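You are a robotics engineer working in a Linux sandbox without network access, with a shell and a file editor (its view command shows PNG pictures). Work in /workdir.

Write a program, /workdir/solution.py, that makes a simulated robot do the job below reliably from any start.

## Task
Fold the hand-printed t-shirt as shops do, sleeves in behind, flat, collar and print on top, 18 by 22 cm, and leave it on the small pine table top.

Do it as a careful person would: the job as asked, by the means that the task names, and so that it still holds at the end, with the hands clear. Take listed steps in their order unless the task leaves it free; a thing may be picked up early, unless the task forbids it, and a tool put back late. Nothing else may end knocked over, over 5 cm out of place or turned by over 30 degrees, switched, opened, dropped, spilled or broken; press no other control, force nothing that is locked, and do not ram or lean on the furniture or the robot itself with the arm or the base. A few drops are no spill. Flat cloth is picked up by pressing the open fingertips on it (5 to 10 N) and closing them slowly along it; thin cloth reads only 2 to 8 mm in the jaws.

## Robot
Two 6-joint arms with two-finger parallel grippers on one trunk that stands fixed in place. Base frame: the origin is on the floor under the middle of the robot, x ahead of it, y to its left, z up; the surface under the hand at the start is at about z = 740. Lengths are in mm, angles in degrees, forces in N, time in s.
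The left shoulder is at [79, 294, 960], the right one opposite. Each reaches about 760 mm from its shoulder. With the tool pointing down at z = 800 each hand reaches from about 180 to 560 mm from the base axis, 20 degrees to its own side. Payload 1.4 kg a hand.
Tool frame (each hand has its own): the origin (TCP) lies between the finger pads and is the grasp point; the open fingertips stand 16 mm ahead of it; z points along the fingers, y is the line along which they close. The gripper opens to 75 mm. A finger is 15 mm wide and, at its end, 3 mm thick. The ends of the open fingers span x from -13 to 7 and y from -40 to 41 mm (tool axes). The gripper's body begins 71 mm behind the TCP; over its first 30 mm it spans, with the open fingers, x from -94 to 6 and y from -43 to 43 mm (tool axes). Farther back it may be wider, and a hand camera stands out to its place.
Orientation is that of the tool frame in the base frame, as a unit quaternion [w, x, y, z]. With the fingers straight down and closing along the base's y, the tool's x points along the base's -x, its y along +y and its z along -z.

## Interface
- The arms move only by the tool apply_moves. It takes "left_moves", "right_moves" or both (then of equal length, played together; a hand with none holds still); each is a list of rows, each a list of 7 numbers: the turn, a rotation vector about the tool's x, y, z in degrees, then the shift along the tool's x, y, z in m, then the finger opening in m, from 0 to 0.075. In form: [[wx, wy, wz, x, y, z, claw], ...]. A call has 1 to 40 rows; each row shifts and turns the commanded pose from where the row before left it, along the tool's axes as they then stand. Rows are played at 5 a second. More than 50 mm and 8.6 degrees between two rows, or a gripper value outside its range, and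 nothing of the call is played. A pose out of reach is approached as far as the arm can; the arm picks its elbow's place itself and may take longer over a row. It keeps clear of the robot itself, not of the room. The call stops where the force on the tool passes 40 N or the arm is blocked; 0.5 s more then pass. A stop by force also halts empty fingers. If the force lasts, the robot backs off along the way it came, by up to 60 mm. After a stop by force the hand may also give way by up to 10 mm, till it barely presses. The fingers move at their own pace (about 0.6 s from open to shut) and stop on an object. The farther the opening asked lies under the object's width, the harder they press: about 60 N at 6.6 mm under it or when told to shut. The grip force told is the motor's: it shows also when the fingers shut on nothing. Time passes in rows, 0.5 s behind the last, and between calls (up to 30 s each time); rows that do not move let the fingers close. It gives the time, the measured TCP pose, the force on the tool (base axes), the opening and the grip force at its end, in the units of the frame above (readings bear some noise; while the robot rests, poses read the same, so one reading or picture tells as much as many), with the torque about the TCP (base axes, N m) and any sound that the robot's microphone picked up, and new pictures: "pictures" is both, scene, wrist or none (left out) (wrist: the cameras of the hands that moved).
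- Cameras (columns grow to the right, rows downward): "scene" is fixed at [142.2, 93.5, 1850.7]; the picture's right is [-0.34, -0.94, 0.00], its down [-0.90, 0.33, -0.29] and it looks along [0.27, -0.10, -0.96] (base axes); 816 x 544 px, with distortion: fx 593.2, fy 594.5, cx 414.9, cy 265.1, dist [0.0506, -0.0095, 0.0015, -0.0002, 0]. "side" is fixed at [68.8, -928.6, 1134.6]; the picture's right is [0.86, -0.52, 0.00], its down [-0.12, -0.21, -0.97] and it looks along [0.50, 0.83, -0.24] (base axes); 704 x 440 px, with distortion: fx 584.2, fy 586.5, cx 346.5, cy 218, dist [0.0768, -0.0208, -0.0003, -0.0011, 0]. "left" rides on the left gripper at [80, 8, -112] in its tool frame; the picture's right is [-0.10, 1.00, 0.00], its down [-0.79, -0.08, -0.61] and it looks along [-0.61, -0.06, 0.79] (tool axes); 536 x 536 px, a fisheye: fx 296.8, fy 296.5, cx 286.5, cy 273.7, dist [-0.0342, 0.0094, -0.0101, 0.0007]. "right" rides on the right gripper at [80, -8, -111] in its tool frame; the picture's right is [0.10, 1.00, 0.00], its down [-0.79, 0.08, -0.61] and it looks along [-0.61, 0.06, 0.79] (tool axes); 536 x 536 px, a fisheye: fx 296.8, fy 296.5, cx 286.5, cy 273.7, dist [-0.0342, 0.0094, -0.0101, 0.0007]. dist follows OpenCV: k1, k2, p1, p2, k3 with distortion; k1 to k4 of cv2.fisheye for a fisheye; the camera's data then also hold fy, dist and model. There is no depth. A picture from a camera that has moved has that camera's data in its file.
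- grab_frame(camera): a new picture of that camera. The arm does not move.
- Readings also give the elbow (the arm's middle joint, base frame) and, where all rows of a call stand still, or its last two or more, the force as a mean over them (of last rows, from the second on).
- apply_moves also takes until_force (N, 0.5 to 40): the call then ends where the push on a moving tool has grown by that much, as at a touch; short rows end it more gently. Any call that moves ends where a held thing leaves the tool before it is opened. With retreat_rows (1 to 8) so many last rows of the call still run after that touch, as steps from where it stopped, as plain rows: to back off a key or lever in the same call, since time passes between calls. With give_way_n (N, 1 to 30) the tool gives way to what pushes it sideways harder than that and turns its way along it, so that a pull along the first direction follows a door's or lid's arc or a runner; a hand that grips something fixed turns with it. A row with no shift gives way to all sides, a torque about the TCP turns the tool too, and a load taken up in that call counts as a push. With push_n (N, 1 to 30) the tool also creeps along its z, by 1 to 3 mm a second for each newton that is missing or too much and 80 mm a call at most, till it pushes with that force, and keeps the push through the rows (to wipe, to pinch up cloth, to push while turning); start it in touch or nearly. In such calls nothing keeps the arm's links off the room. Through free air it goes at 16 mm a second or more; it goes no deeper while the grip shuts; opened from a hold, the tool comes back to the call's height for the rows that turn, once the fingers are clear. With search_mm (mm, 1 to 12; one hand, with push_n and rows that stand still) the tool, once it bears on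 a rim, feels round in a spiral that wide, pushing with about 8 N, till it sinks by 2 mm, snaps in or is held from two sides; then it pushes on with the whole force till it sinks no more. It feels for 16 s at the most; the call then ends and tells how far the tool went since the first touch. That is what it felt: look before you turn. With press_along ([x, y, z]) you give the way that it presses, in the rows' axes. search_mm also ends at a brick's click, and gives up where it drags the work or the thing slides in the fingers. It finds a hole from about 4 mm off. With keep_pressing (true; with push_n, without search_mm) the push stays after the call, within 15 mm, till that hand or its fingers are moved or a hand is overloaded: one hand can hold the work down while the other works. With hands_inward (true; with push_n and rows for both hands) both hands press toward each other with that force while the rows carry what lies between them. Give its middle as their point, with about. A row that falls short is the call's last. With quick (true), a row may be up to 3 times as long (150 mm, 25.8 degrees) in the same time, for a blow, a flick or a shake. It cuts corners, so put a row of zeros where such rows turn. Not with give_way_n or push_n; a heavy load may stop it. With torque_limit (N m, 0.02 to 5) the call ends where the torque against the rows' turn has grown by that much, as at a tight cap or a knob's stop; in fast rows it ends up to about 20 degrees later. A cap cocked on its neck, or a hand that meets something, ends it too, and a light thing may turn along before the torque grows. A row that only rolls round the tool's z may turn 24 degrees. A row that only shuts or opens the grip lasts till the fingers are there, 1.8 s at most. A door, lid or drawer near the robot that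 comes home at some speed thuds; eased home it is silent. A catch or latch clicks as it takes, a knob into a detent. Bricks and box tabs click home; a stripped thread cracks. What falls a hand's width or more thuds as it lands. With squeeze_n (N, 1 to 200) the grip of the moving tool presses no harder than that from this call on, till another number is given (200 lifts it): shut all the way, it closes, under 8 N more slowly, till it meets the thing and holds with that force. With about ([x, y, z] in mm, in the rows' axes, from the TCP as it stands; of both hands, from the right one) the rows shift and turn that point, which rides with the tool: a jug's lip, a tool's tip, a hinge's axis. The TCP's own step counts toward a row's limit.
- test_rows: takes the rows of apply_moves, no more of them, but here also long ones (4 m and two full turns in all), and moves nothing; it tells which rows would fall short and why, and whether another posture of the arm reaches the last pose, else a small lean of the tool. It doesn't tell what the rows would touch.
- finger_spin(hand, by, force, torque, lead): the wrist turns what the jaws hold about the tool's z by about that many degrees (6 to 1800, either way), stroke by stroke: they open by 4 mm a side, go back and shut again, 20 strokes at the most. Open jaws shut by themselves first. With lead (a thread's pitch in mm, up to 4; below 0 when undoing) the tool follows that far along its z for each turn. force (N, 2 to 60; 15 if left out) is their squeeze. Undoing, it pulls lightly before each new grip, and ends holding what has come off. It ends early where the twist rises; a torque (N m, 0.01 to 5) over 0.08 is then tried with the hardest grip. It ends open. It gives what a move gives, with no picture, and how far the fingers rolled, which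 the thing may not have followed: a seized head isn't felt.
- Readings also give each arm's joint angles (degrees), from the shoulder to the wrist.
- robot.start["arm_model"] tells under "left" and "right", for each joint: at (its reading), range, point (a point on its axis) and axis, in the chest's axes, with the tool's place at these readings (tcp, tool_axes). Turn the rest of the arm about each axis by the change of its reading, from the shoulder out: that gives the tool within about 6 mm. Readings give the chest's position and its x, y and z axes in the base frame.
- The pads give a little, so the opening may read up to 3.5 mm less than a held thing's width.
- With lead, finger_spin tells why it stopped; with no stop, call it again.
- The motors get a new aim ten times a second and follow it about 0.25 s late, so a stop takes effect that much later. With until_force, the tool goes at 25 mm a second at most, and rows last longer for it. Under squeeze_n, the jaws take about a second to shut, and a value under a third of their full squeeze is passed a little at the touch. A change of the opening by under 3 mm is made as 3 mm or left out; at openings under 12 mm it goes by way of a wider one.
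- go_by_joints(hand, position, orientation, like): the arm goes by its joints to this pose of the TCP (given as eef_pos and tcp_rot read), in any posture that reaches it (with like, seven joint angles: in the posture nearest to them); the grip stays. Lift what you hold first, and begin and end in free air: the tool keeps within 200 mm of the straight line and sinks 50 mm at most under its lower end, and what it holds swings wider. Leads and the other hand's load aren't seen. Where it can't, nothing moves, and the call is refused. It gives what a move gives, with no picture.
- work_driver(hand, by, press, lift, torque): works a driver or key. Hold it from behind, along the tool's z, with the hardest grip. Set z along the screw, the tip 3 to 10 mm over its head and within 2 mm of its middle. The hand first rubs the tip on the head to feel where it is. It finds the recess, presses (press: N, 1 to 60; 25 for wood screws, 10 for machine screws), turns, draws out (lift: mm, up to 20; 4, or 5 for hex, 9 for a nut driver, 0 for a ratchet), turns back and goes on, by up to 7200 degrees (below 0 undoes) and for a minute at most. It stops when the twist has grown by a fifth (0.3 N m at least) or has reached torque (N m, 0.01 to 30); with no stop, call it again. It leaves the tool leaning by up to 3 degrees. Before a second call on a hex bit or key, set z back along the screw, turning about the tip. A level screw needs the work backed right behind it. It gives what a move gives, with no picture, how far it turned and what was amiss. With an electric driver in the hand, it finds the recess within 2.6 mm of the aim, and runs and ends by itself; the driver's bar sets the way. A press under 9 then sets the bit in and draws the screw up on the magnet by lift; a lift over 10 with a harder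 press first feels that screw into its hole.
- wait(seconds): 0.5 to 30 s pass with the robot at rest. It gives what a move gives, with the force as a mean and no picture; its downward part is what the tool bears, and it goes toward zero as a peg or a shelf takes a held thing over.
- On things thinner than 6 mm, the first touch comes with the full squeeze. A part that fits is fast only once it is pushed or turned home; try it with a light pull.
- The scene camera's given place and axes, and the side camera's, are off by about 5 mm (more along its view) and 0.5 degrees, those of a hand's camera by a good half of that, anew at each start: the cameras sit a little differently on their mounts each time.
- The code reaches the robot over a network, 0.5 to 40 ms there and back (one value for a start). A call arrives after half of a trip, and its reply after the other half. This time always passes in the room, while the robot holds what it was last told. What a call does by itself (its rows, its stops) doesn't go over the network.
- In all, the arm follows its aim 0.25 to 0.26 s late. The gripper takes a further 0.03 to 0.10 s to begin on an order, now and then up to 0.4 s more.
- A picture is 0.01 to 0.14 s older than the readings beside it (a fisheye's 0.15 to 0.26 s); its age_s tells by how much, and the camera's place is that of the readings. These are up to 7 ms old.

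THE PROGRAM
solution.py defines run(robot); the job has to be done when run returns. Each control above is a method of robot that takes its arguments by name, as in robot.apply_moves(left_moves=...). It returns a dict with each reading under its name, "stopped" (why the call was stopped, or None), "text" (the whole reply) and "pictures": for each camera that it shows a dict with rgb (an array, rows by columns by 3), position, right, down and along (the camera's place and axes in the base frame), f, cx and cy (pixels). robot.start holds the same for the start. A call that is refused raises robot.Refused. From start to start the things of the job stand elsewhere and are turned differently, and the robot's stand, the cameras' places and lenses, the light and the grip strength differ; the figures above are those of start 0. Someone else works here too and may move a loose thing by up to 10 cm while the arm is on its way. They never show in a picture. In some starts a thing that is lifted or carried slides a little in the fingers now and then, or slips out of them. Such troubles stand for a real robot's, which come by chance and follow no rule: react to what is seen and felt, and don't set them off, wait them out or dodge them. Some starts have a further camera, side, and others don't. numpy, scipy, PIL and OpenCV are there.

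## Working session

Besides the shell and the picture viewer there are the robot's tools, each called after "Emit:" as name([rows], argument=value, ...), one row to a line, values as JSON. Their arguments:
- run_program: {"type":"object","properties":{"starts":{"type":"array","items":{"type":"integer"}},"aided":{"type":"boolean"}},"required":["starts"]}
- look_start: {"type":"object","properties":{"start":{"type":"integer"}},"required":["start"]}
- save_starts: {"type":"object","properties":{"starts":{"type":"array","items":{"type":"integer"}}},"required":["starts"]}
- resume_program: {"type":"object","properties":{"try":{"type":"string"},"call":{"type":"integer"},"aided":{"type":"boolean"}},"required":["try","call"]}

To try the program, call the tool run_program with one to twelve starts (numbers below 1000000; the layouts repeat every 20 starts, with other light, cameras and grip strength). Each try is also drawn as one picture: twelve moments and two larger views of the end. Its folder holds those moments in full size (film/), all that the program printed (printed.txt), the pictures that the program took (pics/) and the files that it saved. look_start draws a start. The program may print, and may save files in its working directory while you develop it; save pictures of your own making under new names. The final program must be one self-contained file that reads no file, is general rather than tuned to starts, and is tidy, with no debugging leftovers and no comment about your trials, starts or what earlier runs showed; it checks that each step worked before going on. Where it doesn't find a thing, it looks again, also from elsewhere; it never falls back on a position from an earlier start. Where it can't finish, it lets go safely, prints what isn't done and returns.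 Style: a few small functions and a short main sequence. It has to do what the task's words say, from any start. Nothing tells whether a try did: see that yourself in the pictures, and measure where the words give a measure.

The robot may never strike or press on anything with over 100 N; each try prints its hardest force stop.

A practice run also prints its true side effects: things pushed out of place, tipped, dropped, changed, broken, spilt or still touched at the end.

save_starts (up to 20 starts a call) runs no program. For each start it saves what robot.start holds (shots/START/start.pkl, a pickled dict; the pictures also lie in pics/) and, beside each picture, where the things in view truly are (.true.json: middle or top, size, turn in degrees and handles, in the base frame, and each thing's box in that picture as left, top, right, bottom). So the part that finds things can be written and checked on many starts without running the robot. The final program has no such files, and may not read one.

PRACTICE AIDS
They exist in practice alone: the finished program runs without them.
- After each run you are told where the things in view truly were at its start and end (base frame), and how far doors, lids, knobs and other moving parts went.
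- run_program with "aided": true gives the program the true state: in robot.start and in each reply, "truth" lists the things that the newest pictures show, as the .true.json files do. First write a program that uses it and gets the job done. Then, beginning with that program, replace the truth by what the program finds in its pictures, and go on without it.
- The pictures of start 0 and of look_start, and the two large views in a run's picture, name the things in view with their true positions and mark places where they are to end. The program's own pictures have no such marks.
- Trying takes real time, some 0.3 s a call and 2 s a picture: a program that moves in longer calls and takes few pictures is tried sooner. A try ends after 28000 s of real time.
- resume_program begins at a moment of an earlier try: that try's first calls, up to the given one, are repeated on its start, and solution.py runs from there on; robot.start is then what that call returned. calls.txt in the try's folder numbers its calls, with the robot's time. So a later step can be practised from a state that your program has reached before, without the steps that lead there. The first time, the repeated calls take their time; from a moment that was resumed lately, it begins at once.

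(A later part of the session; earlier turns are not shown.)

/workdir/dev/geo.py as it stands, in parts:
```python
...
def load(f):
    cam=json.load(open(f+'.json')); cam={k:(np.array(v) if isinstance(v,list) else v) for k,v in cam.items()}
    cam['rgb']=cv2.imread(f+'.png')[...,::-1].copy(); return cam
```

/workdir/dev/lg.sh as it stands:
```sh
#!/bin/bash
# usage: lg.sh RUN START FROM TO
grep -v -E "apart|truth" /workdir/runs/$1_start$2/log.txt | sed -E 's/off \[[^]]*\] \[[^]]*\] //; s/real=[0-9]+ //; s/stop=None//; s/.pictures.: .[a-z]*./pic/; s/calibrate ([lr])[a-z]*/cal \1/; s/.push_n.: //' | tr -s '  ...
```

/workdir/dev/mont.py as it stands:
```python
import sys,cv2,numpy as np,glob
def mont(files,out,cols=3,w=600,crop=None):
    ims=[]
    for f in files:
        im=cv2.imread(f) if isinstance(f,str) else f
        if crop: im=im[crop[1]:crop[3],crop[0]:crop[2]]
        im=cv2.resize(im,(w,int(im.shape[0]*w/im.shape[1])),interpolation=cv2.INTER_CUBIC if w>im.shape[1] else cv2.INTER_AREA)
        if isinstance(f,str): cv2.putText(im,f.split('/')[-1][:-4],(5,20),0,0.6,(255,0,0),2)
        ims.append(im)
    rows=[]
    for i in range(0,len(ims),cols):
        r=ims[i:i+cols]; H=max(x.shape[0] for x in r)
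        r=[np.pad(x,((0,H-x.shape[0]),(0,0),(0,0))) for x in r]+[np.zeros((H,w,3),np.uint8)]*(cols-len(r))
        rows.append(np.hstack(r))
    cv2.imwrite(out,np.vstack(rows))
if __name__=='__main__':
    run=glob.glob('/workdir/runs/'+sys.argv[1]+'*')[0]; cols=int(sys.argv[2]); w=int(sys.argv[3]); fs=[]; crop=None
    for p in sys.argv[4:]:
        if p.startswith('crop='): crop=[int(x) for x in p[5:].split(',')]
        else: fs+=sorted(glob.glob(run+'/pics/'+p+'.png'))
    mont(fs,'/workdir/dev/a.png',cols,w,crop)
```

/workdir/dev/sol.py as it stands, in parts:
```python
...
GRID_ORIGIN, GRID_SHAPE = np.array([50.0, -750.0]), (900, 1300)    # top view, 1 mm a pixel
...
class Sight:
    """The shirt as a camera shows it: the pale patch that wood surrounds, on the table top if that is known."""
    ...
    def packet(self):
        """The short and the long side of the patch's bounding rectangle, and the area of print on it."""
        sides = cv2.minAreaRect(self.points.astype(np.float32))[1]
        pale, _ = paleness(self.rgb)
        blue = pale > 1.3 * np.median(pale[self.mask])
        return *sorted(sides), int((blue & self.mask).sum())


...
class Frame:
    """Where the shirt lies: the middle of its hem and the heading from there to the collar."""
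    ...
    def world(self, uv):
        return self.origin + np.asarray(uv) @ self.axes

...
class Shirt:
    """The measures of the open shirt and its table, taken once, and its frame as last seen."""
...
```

```bash
cd /workdir; cat dev/seq.py; cat dev/dig.sh; ls runs | tail -15; ls runs/015* | head -30; sh dev/dig.sh 015
```

```text
import sys,glob,cv2,numpy as np
sys.path.insert(0,'/workdir/dev')
from mont import mont
# usage: seq.py RUN starts cam slice width [crop]
run,starts,cam,sl,w=sys.argv[1:6]; crop=[int(x) for x in sys.argv[6].split(',')] if len(sys.argv)>6 else None
ims=[]; cols=0
for s in starts.split(','):
  for c in cam.split(','):
    fs=sorted(glob.glob(f'/workdir/runs/{run}_start{s}/pics/*_{c}.png'))
    fs=[fs[int(i)] if -len(fs)<=int(i)<len(fs) else None for i in sl.split(',')] if ',' in sl else eval('fs['+sl+']')
    cols=cols or len(fs); fs=(fs+[None]*cols)[:cols]
    for f in fs:
        if f is None: ims.append(np.zeros((50,100,3),np.uint8)); continue
        im=cv2.imread(f)
        if crop: im=im[crop[1]:crop[3],crop[0]:crop[2]]
        im=cv2.resize(im,(int(w),int(im.shape[0]*int(w)/im.shape[1])),interpolation=cv2.INTER_CUBIC)
        g=cv2.GaussianBlur(im,(0,0),8); im=cv2.addWeighted(im,1.6,g,-0.7,0)
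        cv2.putText(im,'s'+s+' '+f.split('/')[-1][:-4],(4,16),0,0.5,(255,0,0),2); ims.append(im)
mont(ims,'/workdir/dev/a.png',int(sys.argv[7]) if len(sys.argv)>7 else cols,int(w))
#!/bin/bash
# usage: dig.sh RUN [starts] : one line per start
cd /workdir; r=$1; shift
for d in $(if [ $# -gt 0 ]; then for s in $@; do echo runs/${r}_start$s; done; else ls -d runs/${r}_* | sort -t t -k3 -n; fi); do
echo -n "${d##*start}: "
grep -E "^look|GAPS|MISHAP|TROUBLE|CRASH|PACKET|TEXT|refused|crease|truth" $d/log.txt | sed -E "s/look \[[^]]*\] [-0-9.]+ stray/L/; s/.*top_z': ([0-9]+).*/z\1/; s/ +GAPS /G/; s/ +crease.*//; s/MISHAP the hands did not.*/NOTOUCH/; s/TROUBLE the shirt does not.*/STRAY/; s/ +TEXT.*/short/; s/, / /g; s/\.[0-9]? +([^ ])/ \1/g" | tr -s ' ' | tr '\n' ' ' | cut -c1-420; echo
done
014_start2
014_start8
014_start9
015_start11
015_start12
015_start13
015_start14
015_start15
015_start16
015_start17
015_start18
015_start19
015_start2
015_start8
015_start9
runs/015_start11:
calls.txt
film
film.png
log.txt
pics
printed.txt
solution.py
view_0_0.png
view_1_0.png
view_1_1.png
view_2_1.png
view_turned.png

runs/015_start12:
calls.txt
film
film.png
log.txt
pics
printed.txt
solution.py
view_0_0.png
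view_1_0.png
view_1_1.png
view_2_1.png
view_turned.png

runs/015_start13:
calls.txt
2: L 5.1  G[3 2.6]  L 5 [70 76 81 78 74] L 2 [84 86 83 78 75] G[1 3.0]  MISHAP stopped in row 6 (left hand): the held thing left the tool; the commanded pose is now the measured one L 12 [84 87 84 77 72] G[3 2.4]  L 8 [166 181 188 185 178] L 17 [189 194 192 187 169] short G[0 3.8] MISHAP a hand did not catch the cloth L 20 [190 195 194 186 174] short short short L 29 [187 187 193 186 166] STRAY z770 

8: L 4.2  G[4 2.5]  L 4 [99 97 95 97 99] L 2 [79 77 74 71 70] G[3 2.5]  L 9 [163 172 177 177 171] short L 22 [191 193 194 196 186] STRAY z772 

9: L 3.4  G[4 2.2]  L 4 [94 95 93 92 92] L 4 [95 92 89 90 91] G[4 2.6]  L 5 [180 183 181 179 172] L 17 [183 184 180 180 171] G[1 3.3] short short short short MISHAP stopped in row 1 (left hand): the arm was blocked (arm near the other arm); the commanded pose is now the measured one L 70 ? STRAY z815 

11: L 4.8  G[3 3.0]  L 4 [87 91 92 89 89] L 2 [89 89 89 88 88] short G[3 2.2]  L 5 [173 179 181 175 169] L 8 [179 180 179 174 168] G[4 4.1] short short short short MISHAP stopped in row 1 (left hand): the arm was blocked (forearm on the other arm); the commanded pose is now the measured one L 14 ? short short short NOTOUCH L 15 ? short short short NOTOUCH L 15 ? short short short NOTOUCH L 15 ? TROUBLE a fold failed time

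12: L 3.3  G[2 2.5]  L 4 [88 90 86 84 83] L 3 [90 89 86 84 85] G[4 2.9]  L 10 [161 181 184 183 181] L 14 [179 184 183 182 176] G[2 3.6] short short MISHAP stopped in row 2 (left hand): the arm was blocked (hand on the other arm); the commanded pose is now the measured one L 69 ? STRAY z814 

13: L 9.3  G[4 2.5]  L 5 [81 87 85 79 78] L 3 [88 87 85 82 83] short G[3 3.0]  L 9 [183 188 185 180 176] L 17 [190 188 184 181 175] G[2 4.5] MISHAP stopped in row 9 (left hand): the arm was blocked (hand on the other arm); the commanded pose is now the measured one L 72 ? STRAY z781 

14: L 4.0  G[2 2.3]  L 5 [87 91 90 87 88] L 4 [88 89 86 86 88] G[2 2.5]  L 7 [169 179 182 181 179] short L 16 [172 179 182 182 177] G[2 3.5] short short short MISHAP stopped in row 1 (left hand): the arm was blocked (arm near the other arm); the commanded pose is now the measured one L 69 ? STRAY z818 

15: L 4.5  G[4 2.6]  L 5 [93 93 90 84 80] L 4 [90 88 87 83 82] G[2 2.6]  L 5 [169 178 181 177 175] L 17 [176 181 180 179 175] G[2 4.1] short short MISHAP stopped in row 1 (left hand): the arm was blocked (forearm on the other arm); the commanded pose is now the measured one L 72 ? STRAY z779 

16: L 11.5  G[2 2.5]  L 5 [78 90 90 87 84] L 3 [86 89 88 86 86] short G[2 2.5]  L 5 [177 181 177 174 167] L 16 [180 184 178 174 168] G[3 2.9] short short short short short short short PACKET 195 220 3890 z812 

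17: L 6.5  G[2 2.9]  L 5 [75 81 84 82 79] L 3 [81 83 83 83 83] short G[2 2.9]  L 7 [186 188 181 176 169] L 14 [198 194 183 177 164] G[4 3.6] short MISHAP stopped in row 7 (left hand): the arm was blocked (arm near the other arm); the commanded pose is now the measured one L 77 ? STRAY z820 

18: L 4.1  G[2 2.6]  L 5 [77 86 88 86 86] L 2 [84 86 87 86 86] G[2 3.2]  L 5 [165 179 186 184 178] short L 15 [173 183 185 183 177] G[4 4.0] MISHAP stopped in row 9 (left hand): the arm was blocked (arm near the other arm); the commanded pose is now the measured one L 67 ? STRAY z785 

19: L 5.1  G[4 2.5]  L 4 [68 73 76 71 68] L 2 [78 80 80 78 78] G[4 2.7]  L 10 [178 183 183 177 171] L 16 [185 183 183 177 170] G[3 4.0] short short short short short short PACKET 193 227 6767 z789 
```

```bash
cd /workdir; ls runs/015_start14/pics | tail -20; ls runs/015_start15/pics | tail -12; for s in 9 11 12 13 14 15 16 17 18 19; do echo $s $(ls runs/015_start$s/pics/*_side.png | wc -l); done; dev/lg.sh 015 14 60 200 2>/dev/null | tail -60
```

```text
135_scene.json
135_scene.png
137_side.json
137_side.png
139_side.json
139_side.png
140_left.json
140_left.png
141_right.json
141_right.png
147_left.json
147_left.png
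148_right.json
148_right.png
154_scene.json
154_scene.png
155_side.json
155_side.png
156_scene.json
156_scene.png
145_right.json
145_right.png
150_left.json
150_left.png
151_right.json
151_right.png
157_scene.json
157_scene.png
158_side.json
158_side.png
159_scene.json
159_scene.png
9 5
11 5
12 5
13 5
14 5
15 5
16 5
17 5
18 5
19 5
60 t=116.6 {2}   l tip [396. -9.9 741.2] F [0.8, 0.2, 2.1] gap 0.0  r tip [ 290.9 -281.7 737.6] F [-0.6, 0.0, 3.7] gap 0.0
61 t=118.3 {2}   l tip [444.3 -2.6 740.7] F [-3.4, 1.8, 4.6] gap 0.0  r tip [ 270.8 -229.6 737.4] F [1.0, -1.3, 3.7] gap 0.0
62 t=119.9 {2}   l tip [509.4 -6.8 742.5] F [1.8, -2.8, 3.4] gap 0.0  r tip [ 256.5 -168.2 737.8] F [-0.9, -2.1, 5.2] gap 0.0
63 t=121.5 {2}   l tip [543.2 -7.4 743.2] F [-0.4, -0.6, 1.0] gap 0.0  r tip [258.4 -98. 739.9] F [-0.6, -2.4, 5.8] gap 0.0
64 t=123.1 {2}   l tip [570.6 -14.7 742.7] F [-4.3, 2.6, 3.2] gap 0.0  r tip [274.1 -16.2 745.1] F [-0.3, -1.7, 2.4] gap 0.0
65 t=124.6 {2}   l tip [589.6 -21.1 742.8] F [0.0, -1.0, 2.0] gap 0.0  r tip [301.6 58.3 750.2] F [-0.7, -2.0, 4.4] gap 0.0
66 t=125.5 {2}   l tip [589.3 -21.5 742.5] F [-1.6, 1.2, 2.4] gap 0.0  r tip [302.3 59.4 750.9] F [-0.3, -0.1, 3.8] gap 0.0
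67 t=127.1 {}   TEXT ['right hand out of reach, approached as far as the arm can: row 5 (row 5: the arm would meet the other arm; short by 15.0 mm and 0.0 degrees)']  l tip [565.5 -4.3 826.7] F [0.1, 
68 t=136.1 {}   l tip [275.1 55.1 839.8] F [-1.4, 2.2, 0.1] gap 40.0  r tip [ 318.4 -100.2 839.7] F [-0.5, -1.3, -0.3] gap 40.0
69 t=137.7 {pic}   l tip [279.1 48.3 775. ] F [0.8, 0.5, -0.1] gap 40.0  r tip [324.2 -95.7 775.5] F [-0.4, 0.2, 0.0] gap 40.0 bare 0.0 cal l [ 3.2 3. -10.8 -0.1 1.2 -2.4] 169 cal r [ -1.5 1.6 -15.8 -
70 t=139.3 {}   l tip [276. 49.6 739. ] F [0.3, -0.5, 1.8] gap 40.0  r tip [319. -97.3 738. ] F [0.9, 0.2, 1.6] gap 40.0
71 t=140.4 {7.5}   l tip [276.7 48.9 734.4] F [-1.1, 1.0, 7.4] gap 40.0  r tip [318.5 -96.7 732.6] F [-0.4, -1.2, 5.2] gap 40.0
72 t=141.6 {7.5}   l tip [276.9 49.1 734.4] F [-1.6, 0.5, 8.8] gap 40.0  r tip [318.6 -96.8 732.3] F [-0.4, -1.2, 8.2] gap 40.0
73 t=142.7 {7.5, pic}   l tip [276.7 49. 734.3] F [-1.2, 1.8, 9.6] gap 40.0  r tip [318.6 -96.8 732.2] F [-0.5, -2.3, 9.8] gap 40.0 cal l [ 1.3 1.4 -8.5 -0.1 1.4 -2.2] 74  miss left [-1.2 -2.9 -3.4] c
74 t=144.8 {7.5}   l tip [285.6 44.7 741.8] F [-2.9, 2.4, 8.6] gap 2.6  r tip [324.1 -94.2 741.2] F [-2.8, -1.4, 9.4] gap 3.5  GAPS [2.6, 3.5]
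75 t=149.0 {}   l tip [251. 46.6 963.2] F [0.7, 0.3, -1.6] gap 2.5  r tip [ 297.2 -107.8 964. ] F [1.6, 0.2, -0.8] gap 3.5  hem [529. 23.1] 12.0
76 t=153.7 {}   l tip [416.3 75.2 810.9] F [-0.6, 1.3, -0.3] gap 2.5  r tip [460.5 -80. 810.2] F [-0.6, -0.6, -0.6] gap 3.5
77 t=155.3 {}   l tip [416.9 75.1 810.1] F [-1.1, 0.1, 0.3] gap 65.3  r tip [462. -79.6 810.1] F [-1.4, -0.2, -0.2] gap 64.5
78 t=156.1 {}   l tip [412.4 78. 813.6] F [0.3, -1.5, -1.1] gap 65.3  r tip [458.9 -81.2 817. ] F [-1.9, -0.7, -0.6] gap 64.5
79 t=158.2 {}   TEXT ['left hand out of reach, approached as far as the arm can: row 8 (row 8: the arm would meet the other arm; short by 3.0 mm and 4.0 degrees)', 'right hand out of reach, approached
80 t=159.0 {}   TEXT ['left hand out of reach, approached as far as the arm can: row 1 (row 1: the arm would meet the other arm; short by 6.0 mm and 4.0 degrees)', 'right hand out of reach, approached
81 t=159.6 {} stop=stopped in row 1 (left hand): the arm was blocked (arm near the other arm); the commanded pose is now the measured one  TEXT ['left hand out of reach, approached as far as the arm c
82 t=160.8 {}   l tip [385.5 53.1 826.2] F [-0.5, 1.3, 1.2] gap 49.7  r tip [425.5 -84.4 821.5] F [1.5, -2.3, 0.4] gap 50.3
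83 t=161.7 {}   l tip [382.5 56. 846.5] F [-1.4, -0.1, -0.9] gap 49.8  r tip [422.8 -86.1 845.9] F [-0.7, -0.3, -0.2] gap 50.4
84 t=162.5 {}   l tip [383.5 56.1 850.2] F [3.0, -0.3, -0.2] gap 49.8  r tip [424.5 -85.9 850.7] F [2.1, 0.8, 0.1] gap 50.4 look [744.9 86.3] -163.9 stray 69.3 ? TROUBLE the shirt does not lie flat in
85 t=167.6 {}   l tip [204.7 525. 978.6] F [0.5, 1.1, 0.7] gap 49.8  r tip [ 200.6 -523.2 976.6] F [0.0, 0.7, -0.2] gap 50.4
86 t=168.3 {}   l tip [204.5 525.1 977.7] F [0.3, 0.5, 0.8] gap 49.8  r tip [ 201. -523. 976.7] F [0.7, -1.2, 0.2] gap 50.4
87 t=169.0 {}   l tip [204.1 525.3 977.7] F [0.4, -0.2, -0.2] gap 49.8  r tip [ 200.9 -523.1 976.7] F [0.9, -0.4, 0.6] gap 50.4 
```

```bash
cd /workdir; python3 dev/seq.py 015 14,15,16,18,12 side 0:4 450 200,130,520,400
```

```text
(no output)
```

View /workdir/dev/a.png

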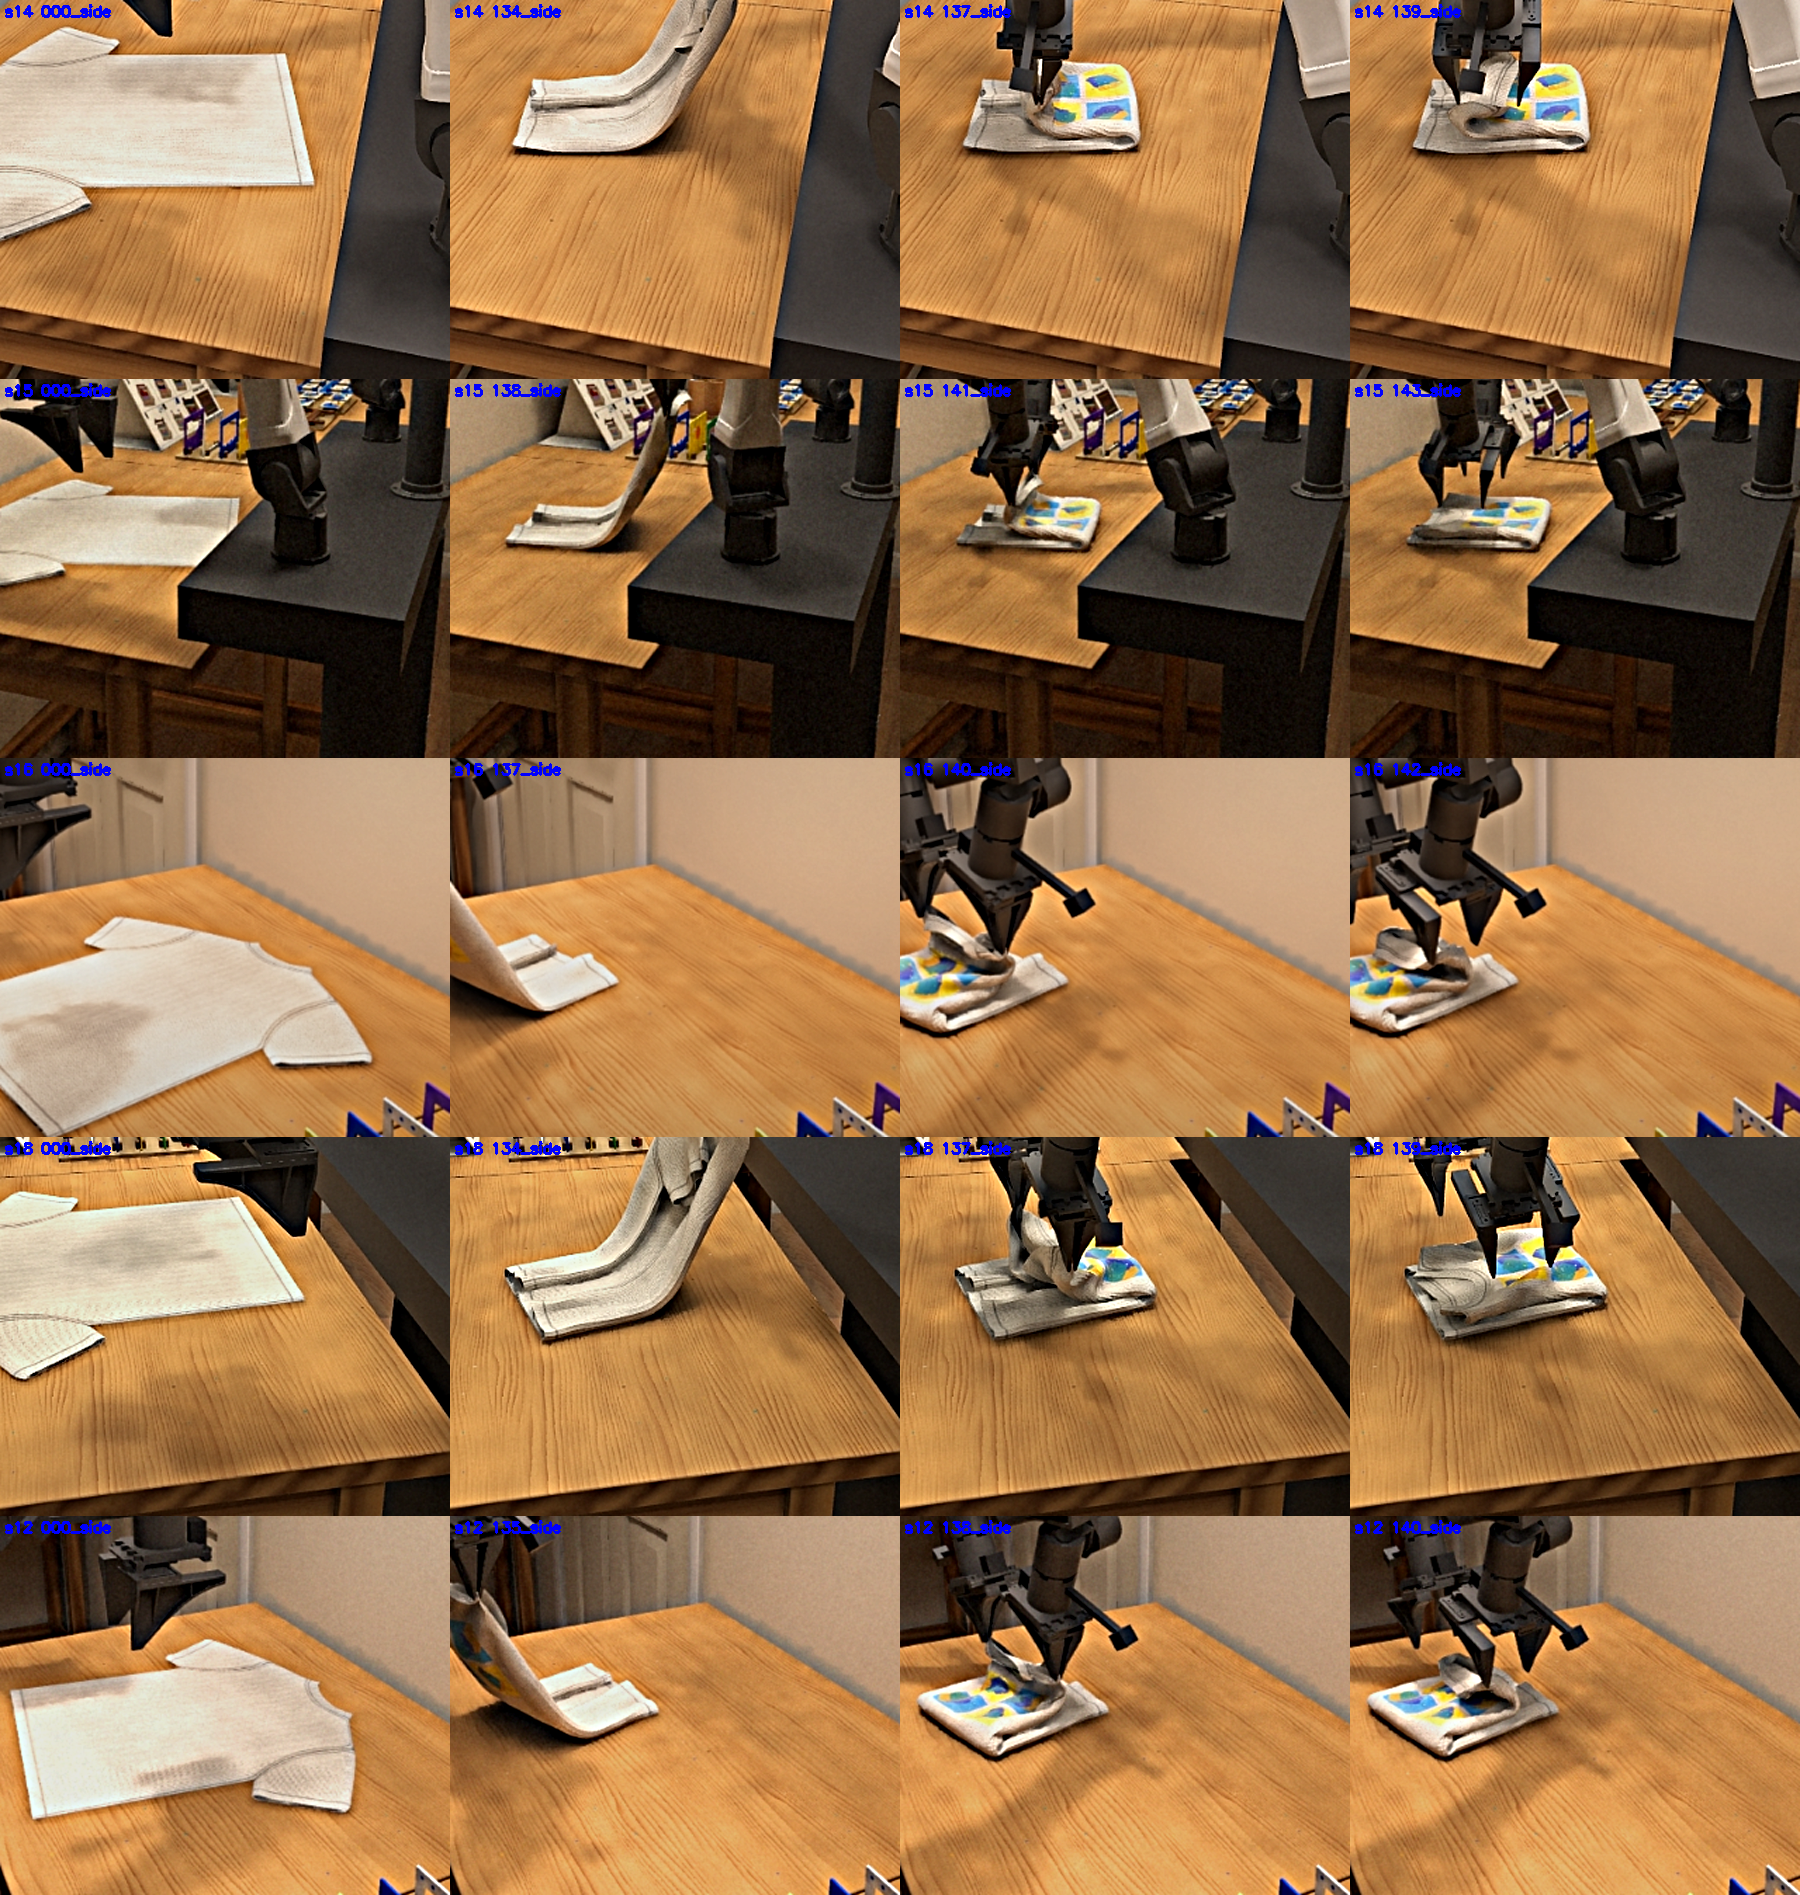

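```bash
cd /workdir; grep -h truth runs/014_start{14,15,17,18}/log.txt runs/015_start{13,15,18,19,16}/log.txt | cut -c1-700; cat dev/t5.py; cat dev/kin.py | head -80
```

```text
   truth {'centre': [421.0, -9.0, 754.0], 'corners': [[302.0, 44.0, 747.0], [358.0, -125.0, 748.0], [545.0, -67.0, 742.0], [496.0, 105.0, 753.0]], 'top_z': 785.0, 'own_corners': [[504.0, 41.0, 752.0], [527.0, -18.0, 756.0], [457.0, 16.0, 747.0], [451.0, -56.0, 764.0]], 'lies_open': 0.27, 'neck': [517.0, 27.0, 748.0]}
   truth {'centre': [411.0, 17.0, 753.0], 'corners': [[296.0, 83.0, 751.0], [343.0, -96.0, 753.0], [526.0, -65.0, 755.0], [488.0, 133.0, 749.0]], 'top_z': 786.0, 'own_corners': [[502.0, 75.0, 756.0], [520.0, -28.0, 753.0], [426.0, 54.0, 746.0], [445.0, -38.0, 761.0]], 'lies_open': 0.28, 'neck': [513.0, 44.0, 748.0]}
   truth {'centre': [411.0, 17.0, 753.0], 'corners': [[296.0, 83.0, 751.0], [343.0, -96.0, 753.0], [526.0, -65.0, 755.0], [488.0, 133.0, 749.0]], 'top_z': 786.0, 'own_corners': [[502.0, 75.0, 756.0], [520.0, -28.0, 753.0], [426.0, 54.0, 746.0], [445.0, -38.0, 761.0]], 'lies_open': 0.28, 'neck': [513.0, 44.0, 748.0]}
   truth {'centre': [408.0, 12.0, 754.0], 'corners': [[302.0, 86.0, 755.0], [344.0, -95.0, 751.0], [534.0, -52.0, 747.0], [495.0, 134.0, 753.0]], 'top_z': 784.0, 'own_corners': [[507.0, 82.0, 757.0], [516.0, 11.0, 754.0], [432.0, -46.0, 749.0], [428.0, -37.0, 764.0]], 'lies_open': 0.28, 'neck': [506.0, 36.0, 746.0]}
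   truth {'centre': [415.0, -15.0, 754.0], 'corners': [[295.0, 38.0, 759.0], [355.0, -128.0, 746.0], [541.0, -74.0, 742.0], [490.0, 104.0, 751.0]], 'top_z': 806.0, 'own_corners': [[508.0, 44.0, 758.0], [525.0, -18.0, 762.0], [418.0, 36.0, 756.0], [448.0, -63.0, 761.0]], 'lies_open': 0.27, 'neck': [509.0, 16.0, 747.0]}
   truth {'centre': [425.0, 7.0, 753.0], 'corners': [[310.0, 78.0, 753.0], [358.0, -100.0, 761.0], [552.0, -60.0, 745.0], [516.0, 126.0, 743.0]], 'top_z': 781.0, 'own_corners': [[526.0, 69.0, 757.0], [539.0, -8.0, 755.0], [479.0, -37.0, 755.0], [419.0, -34.0, 766.0]], 'lies_open': 0.28, 'neck': [517.0, 39.0, 746.0]}
   truth {'centre': [413.0, 5.0, 753.0], 'corners': [[298.0, 67.0, 754.0], [335.0, -96.0, 756.0], [533.0, -48.0, 753.0], [500.0, 121.0, 754.0]], 'top_z': 779.0, 'own_corners': [[514.0, 66.0, 757.0], [510.0, 22.0, 756.0], [432.0, 46.0, 750.0], [434.0, -56.0, 757.0]], 'lies_open': 0.26, 'neck': [508.0, 34.0, 758.0]}
   truth {'centre': [409.0, -5.0, 754.0], 'corners': [[296.0, 61.0, 758.0], [336.0, -112.0, 755.0], [536.0, -54.0, 753.0], [495.0, 110.0, 742.0]], 'top_z': 785.0, 'own_corners': [[506.0, 40.0, 756.0], [516.0, -2.0, 751.0], [442.0, 7.0, 753.0], [444.0, -35.0, 759.0]], 'lies_open': 0.27, 'neck': [501.0, 32.0, 755.0]}
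   truth {'centre': [413.0, -14.0, 754.0], 'corners': [[295.0, 49.0, 751.0], [345.0, -122.0, 743.0], [535.0, -75.0, 751.0], [489.0, 103.0, 742.0]], 'top_z': 789.0, 'own_corners': [[499.0, 32.0, 753.0], [522.0, -20.0, 751.0], [475.0, -46.0, 755.0], [421.0, -51.0, 765.0]], 'lies_open': 0.27, 'neck': [506.0, 22.0, 747.0]}
   truth {'centre': [403.0, 1.0, 757.0], 'corners': [[297.0, 72.0, 750.0], [342.0, -97.0, 751.0], [537.0, -55.0, 743.0], [486.0, 121.0, 752.0]], 'top_z': 812.0, 'own_corners': [[501.0, 66.0, 759.0], [519.0, 3.0, 764.0], [424.0, 39.0, 745.0], [434.0, -56.0, 765.0]], 'lies_open': 0.27, 'neck': [402.0, -2.0, 773.0]}
import sys; sys.path.insert(0,'/workdir/dev')
import geo, kin, numpy as np
from sol import *
M=geo.start(0)['arm_model']
def links(h,p):
    tcp=p.tip-p.rot.apply(TIP); q,c=kin.ik(M[h],tcp,p.rot.as_matrix()); P,A,pts=kin.fk(M[h],q,True)
    # joint points: J2, elbow, J4, J5, J6, tcp
    return [pts[1],pts[2],pts[3],pts[4],pts[5],P],c,q
def seg(a,b): return a+np.linspace(0,1,30)[:,None]*(b-a)
def clear(pl,pr):
    L,cl,ql=links('left',pl); R,cr,qr=links('right',pr)
    a=np.vstack([seg(L[i],L[i+1]) for i in range(5)]); b=np.vstack([seg(R[i],R[i+1]) for i in range(5)])
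    return np.linalg.norm(a[:,None]-b[None],axis=2).min(),cl,cr,ql,qr
if __name__=='__main__':
  class S: length=451; frame=Frame((335,108),-90)
  for sp,goal in [((120,60,400,-55),(255,0,-180)),((120,0,410,0),(255,0,-180)),((120,0,410,0),(275,-30,-180)),((140,-50,400,50),(275,0,-180)),((140,50,400,50),(275,0,-180)),((140,0,400,50),(275,0,-180)),((140,60,400,-55),(275,-60,-160))]:
    G=Frame.placing([450,0],goal[:2],goal[2]); turn=wrapped(G.heading+90); out=[]
    for s in (0,.25,.5,.6,.7,.8,.9,1):
        F=on_the_way(S,G,s); P={h:reaching(h,above(F.world(uv),0),turn*(s-.5)-25*SIDE[h],0) for h,uv in zip(HANDS,(sp[:2],sp[2:]))}
        c=clear(P['left'],P['right']); out.append('%d%s'%(c[0],'!' if max(c[1:3])>1 else ''))
    print(sp,goal,out,P['left'].tip,P['right'].tip)
import numpy as np
from scipy.spatial.transform import Rotation as Rot
from scipy.optimize import least_squares
J=[0,1,3,4,5,6]
def fk(m,q,allp=False):
    R=np.eye(3); t=np.zeros(3); pts=[]
    for i,a in zip(J,q):
        p=np.array(m['point'][i]); ax=np.array(m['axis'][i]); ax=ax/np.linalg.norm(ax)
        pts.append(R@p+t+[0,0,960])
        r=Rot.from_rotvec(ax*np.radians(a-m['at'][i])).as_matrix()
        t=t+R@(p-r@p); R=R@r
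    P=R@np.array(m['tcp'])+t+[0,0,960]; A=R@np.array(m['tool_axes']).T
    return (P,A,pts) if allp else (P,A)
def ik(m,P,A,q0=None):
    lo=np.array([m['range'][i][0] for i in J]); hi=np.array([m['range'][i][1] for i in J])
    q0=np.array([m['at'][i] for i in J]) if q0 is None else q0
    def f(q):
        p,a=fk(m,q); return np.r_[p-P,200*Rot.from_matrix(a@A.T).as_rotvec()]
    s=least_squares(f,np.clip(q0,lo+.01,hi-.01),bounds=(lo,hi)); return s.x,np.linalg.norm(s.fun)
def tool(yaw,tilt):
    return Rot.from_euler('z',yaw,degrees=True).as_matrix()@Rot.from_euler('y',-tilt,degrees=True).as_matrix()@np.diag([-1,1,-1.])
```

```bash
cd /workdir; cat > dev/t8.py <<'E'
import sys; sys.path.insert(0,'/workdir/dev')
import glob, json, cv2, numpy as np, pickle
from mont import mont
from sol import *
def cam(f):
    c=json.load(open(f[:-4]+'.json')); c={k:(np.array(v) if isinstance(v,list) else v) for k,v in c.items()}; c['rgb']=cv2.imread(f)[...,::-1].copy(); return c
ims=[]
for d in sys.argv[1:]:
    fs=sorted(glob.glob(f'/workdir/runs/{d}/pics/*_scene.png'))
    sh=Shirt(Sight(cam(fs[0]),743))
    try: s=Sight(cam(fs[-1]),743,sh.table)
    except Trouble: continue
    c=s.points.mean(0); F=Frame(c,17)
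    uv=np.moveaxis(np.mgrid[140:-140:-0.5,130:-130:-0.5],0,-1); p=(F.world(uv)-GRID_ORIGIN).astype(np.float32)
    im=cv2.remap(s.rgb[...,::-1].copy(),p[...,1],p[...,0],cv2.INTER_CUBIC)
    g=cv2.GaussianBlur(im,(0,0),10); im=cv2.addWeighted(im,1.8,g,-0.95,0)
    cv2.putText(im,d+' '+str(np.round(s.packet())),(4,20),0,0.6,(255,0,0),2); ims.append(im)
mont(ims,'/workdir/dev/a.png',5,360)
E
python3 dev/t8.py 014_start{14,15,16,17,18} 015_start{9,11,12,13,14,15,16,17,18,19}
```

```text
Traceback (most recent call last):
  File "/workdir/dev/t8.py", line 10, in <module>
    sh=Shirt(Sight(cam(fs[0]),743))
  File "/workdir/dev/sol.py", line 240, in __init__
    flat[tuple(np.round(self.pattern.world(points * [1, side]) - GRID_ORIGIN).astype(int).T)] = 1
    ~~~~^^^^^^^^^^^^^^^^^^^^^^^^^^^^^^^^^^^^^^^^^^^^^^^^^^^^^^^^^^^^^^^^^^^^^^^^^^^^^^^^^^^^^
IndexError: index 1301 is out of bounds for axis 1 with size 1300
```

View /workdir/dev/a.png

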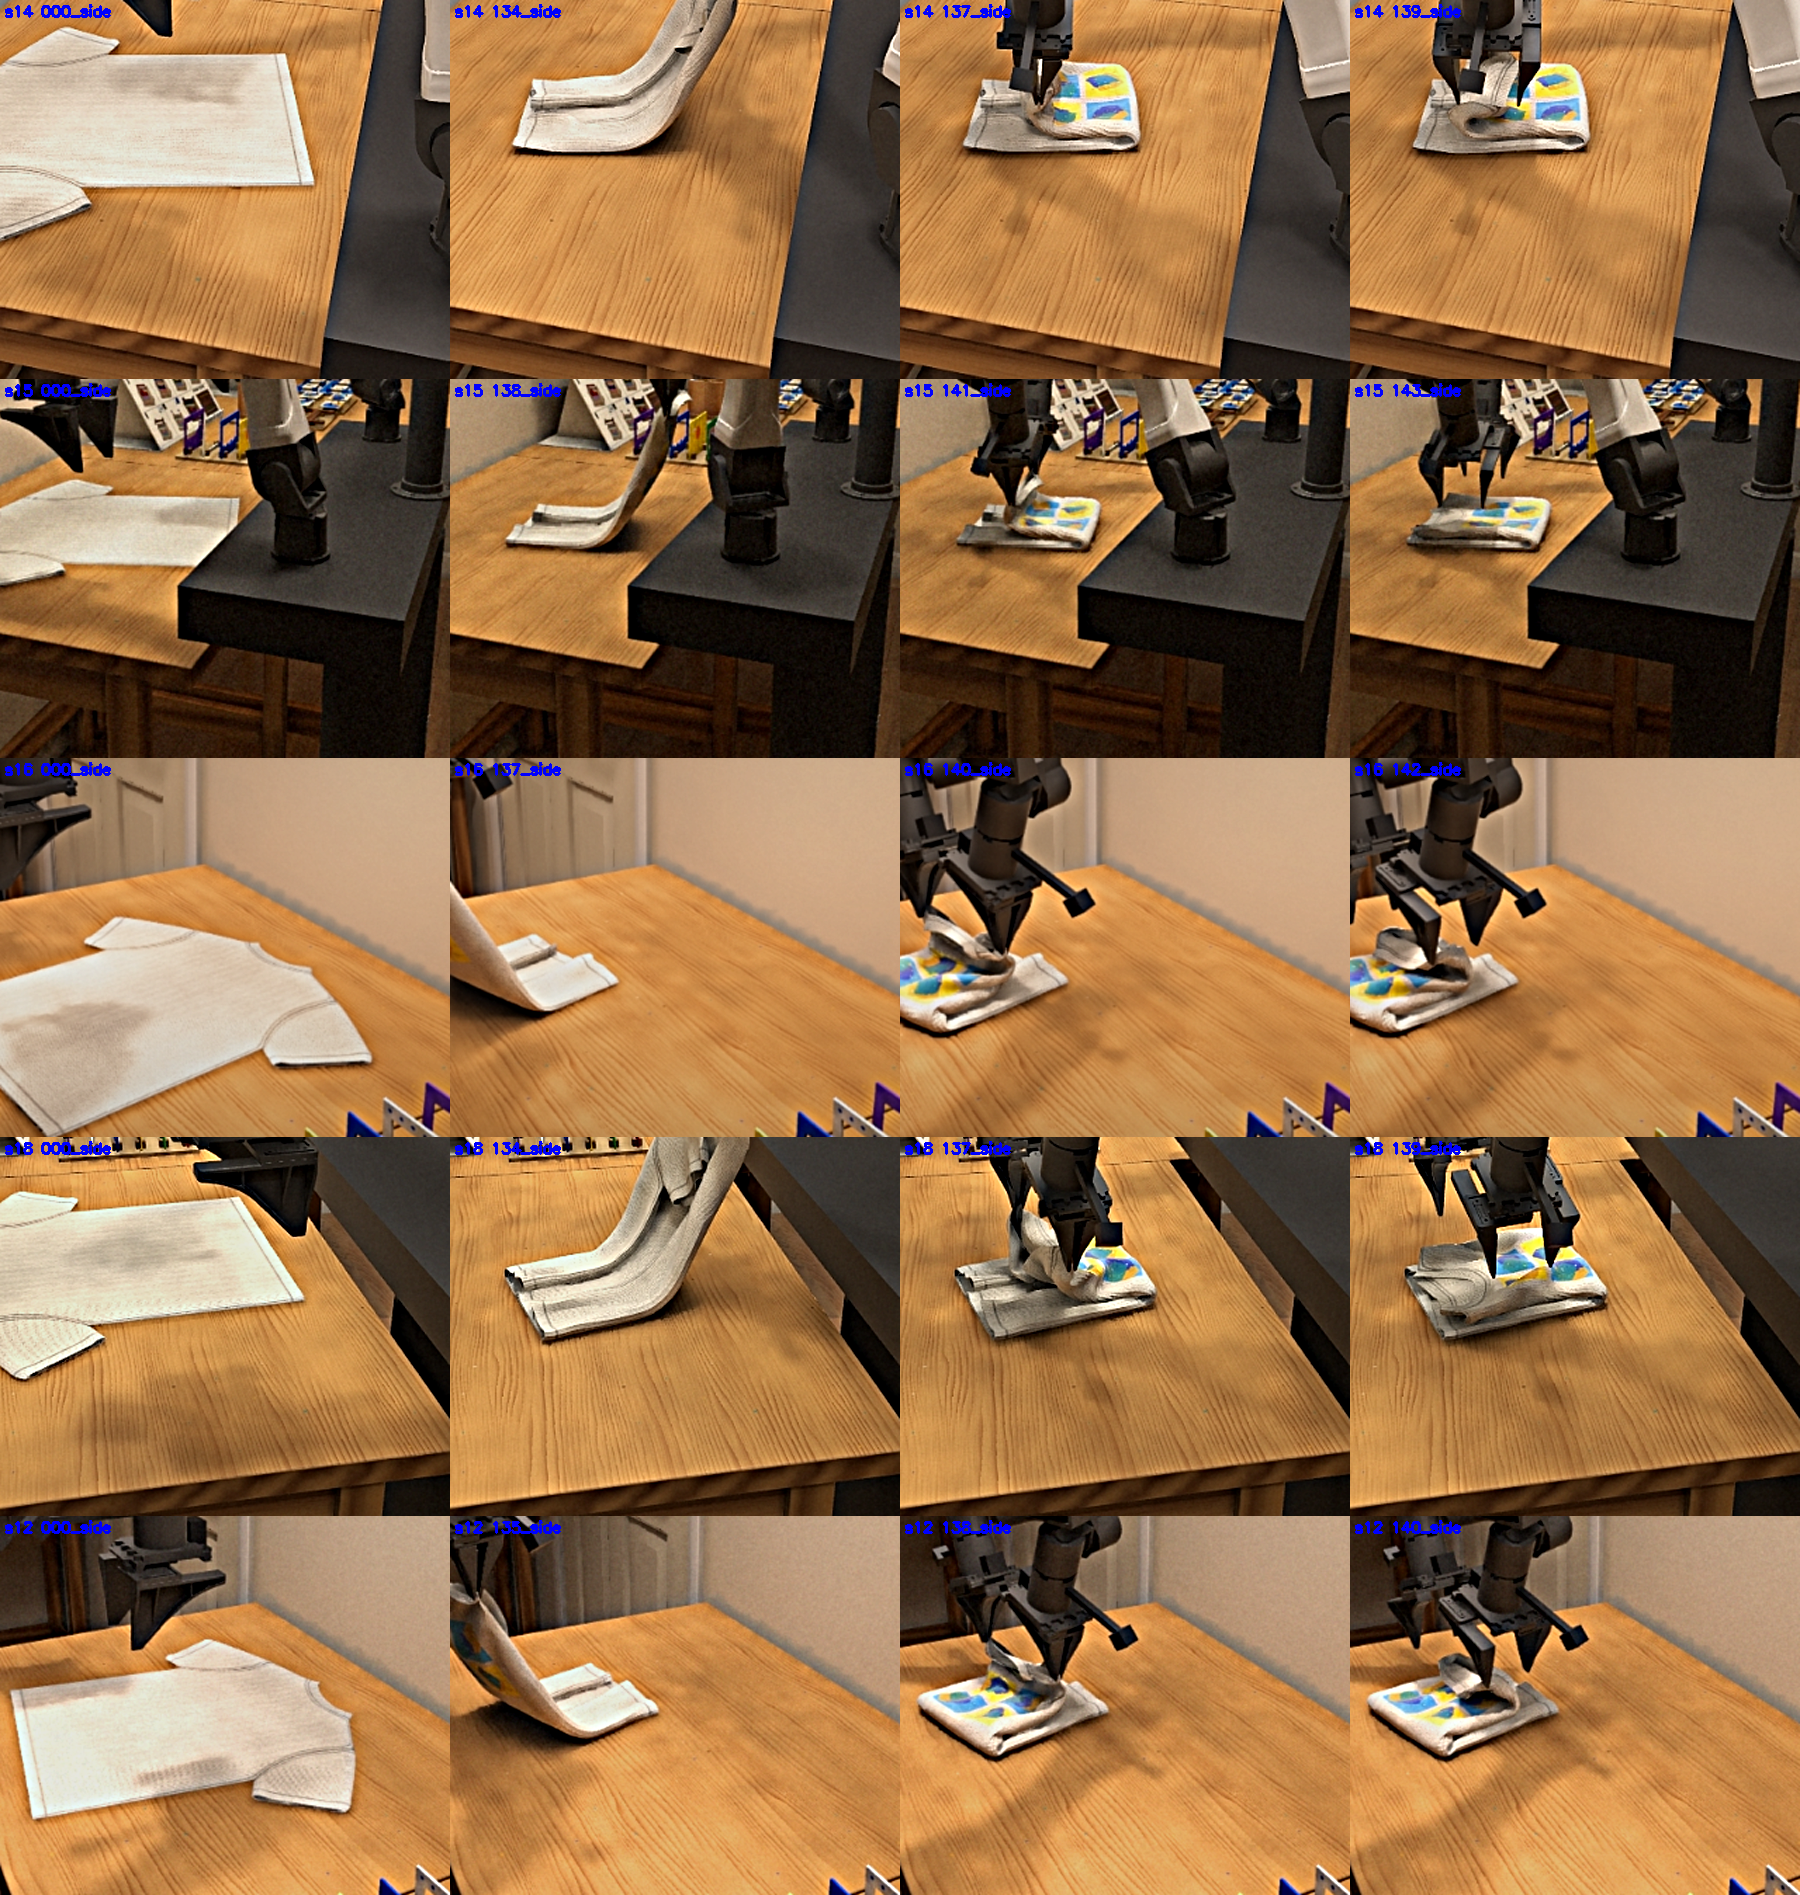

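```bash
cd /workdir; sed -i 's/cam(fs\[0\])/cam(fs[1])/' dev/t8.py; python3 dev/t8.py 014_start{14,15,16,17,18} 015_start{9,11,12,13,14,15,16,17,18,19}
```

```text
(no output)
```

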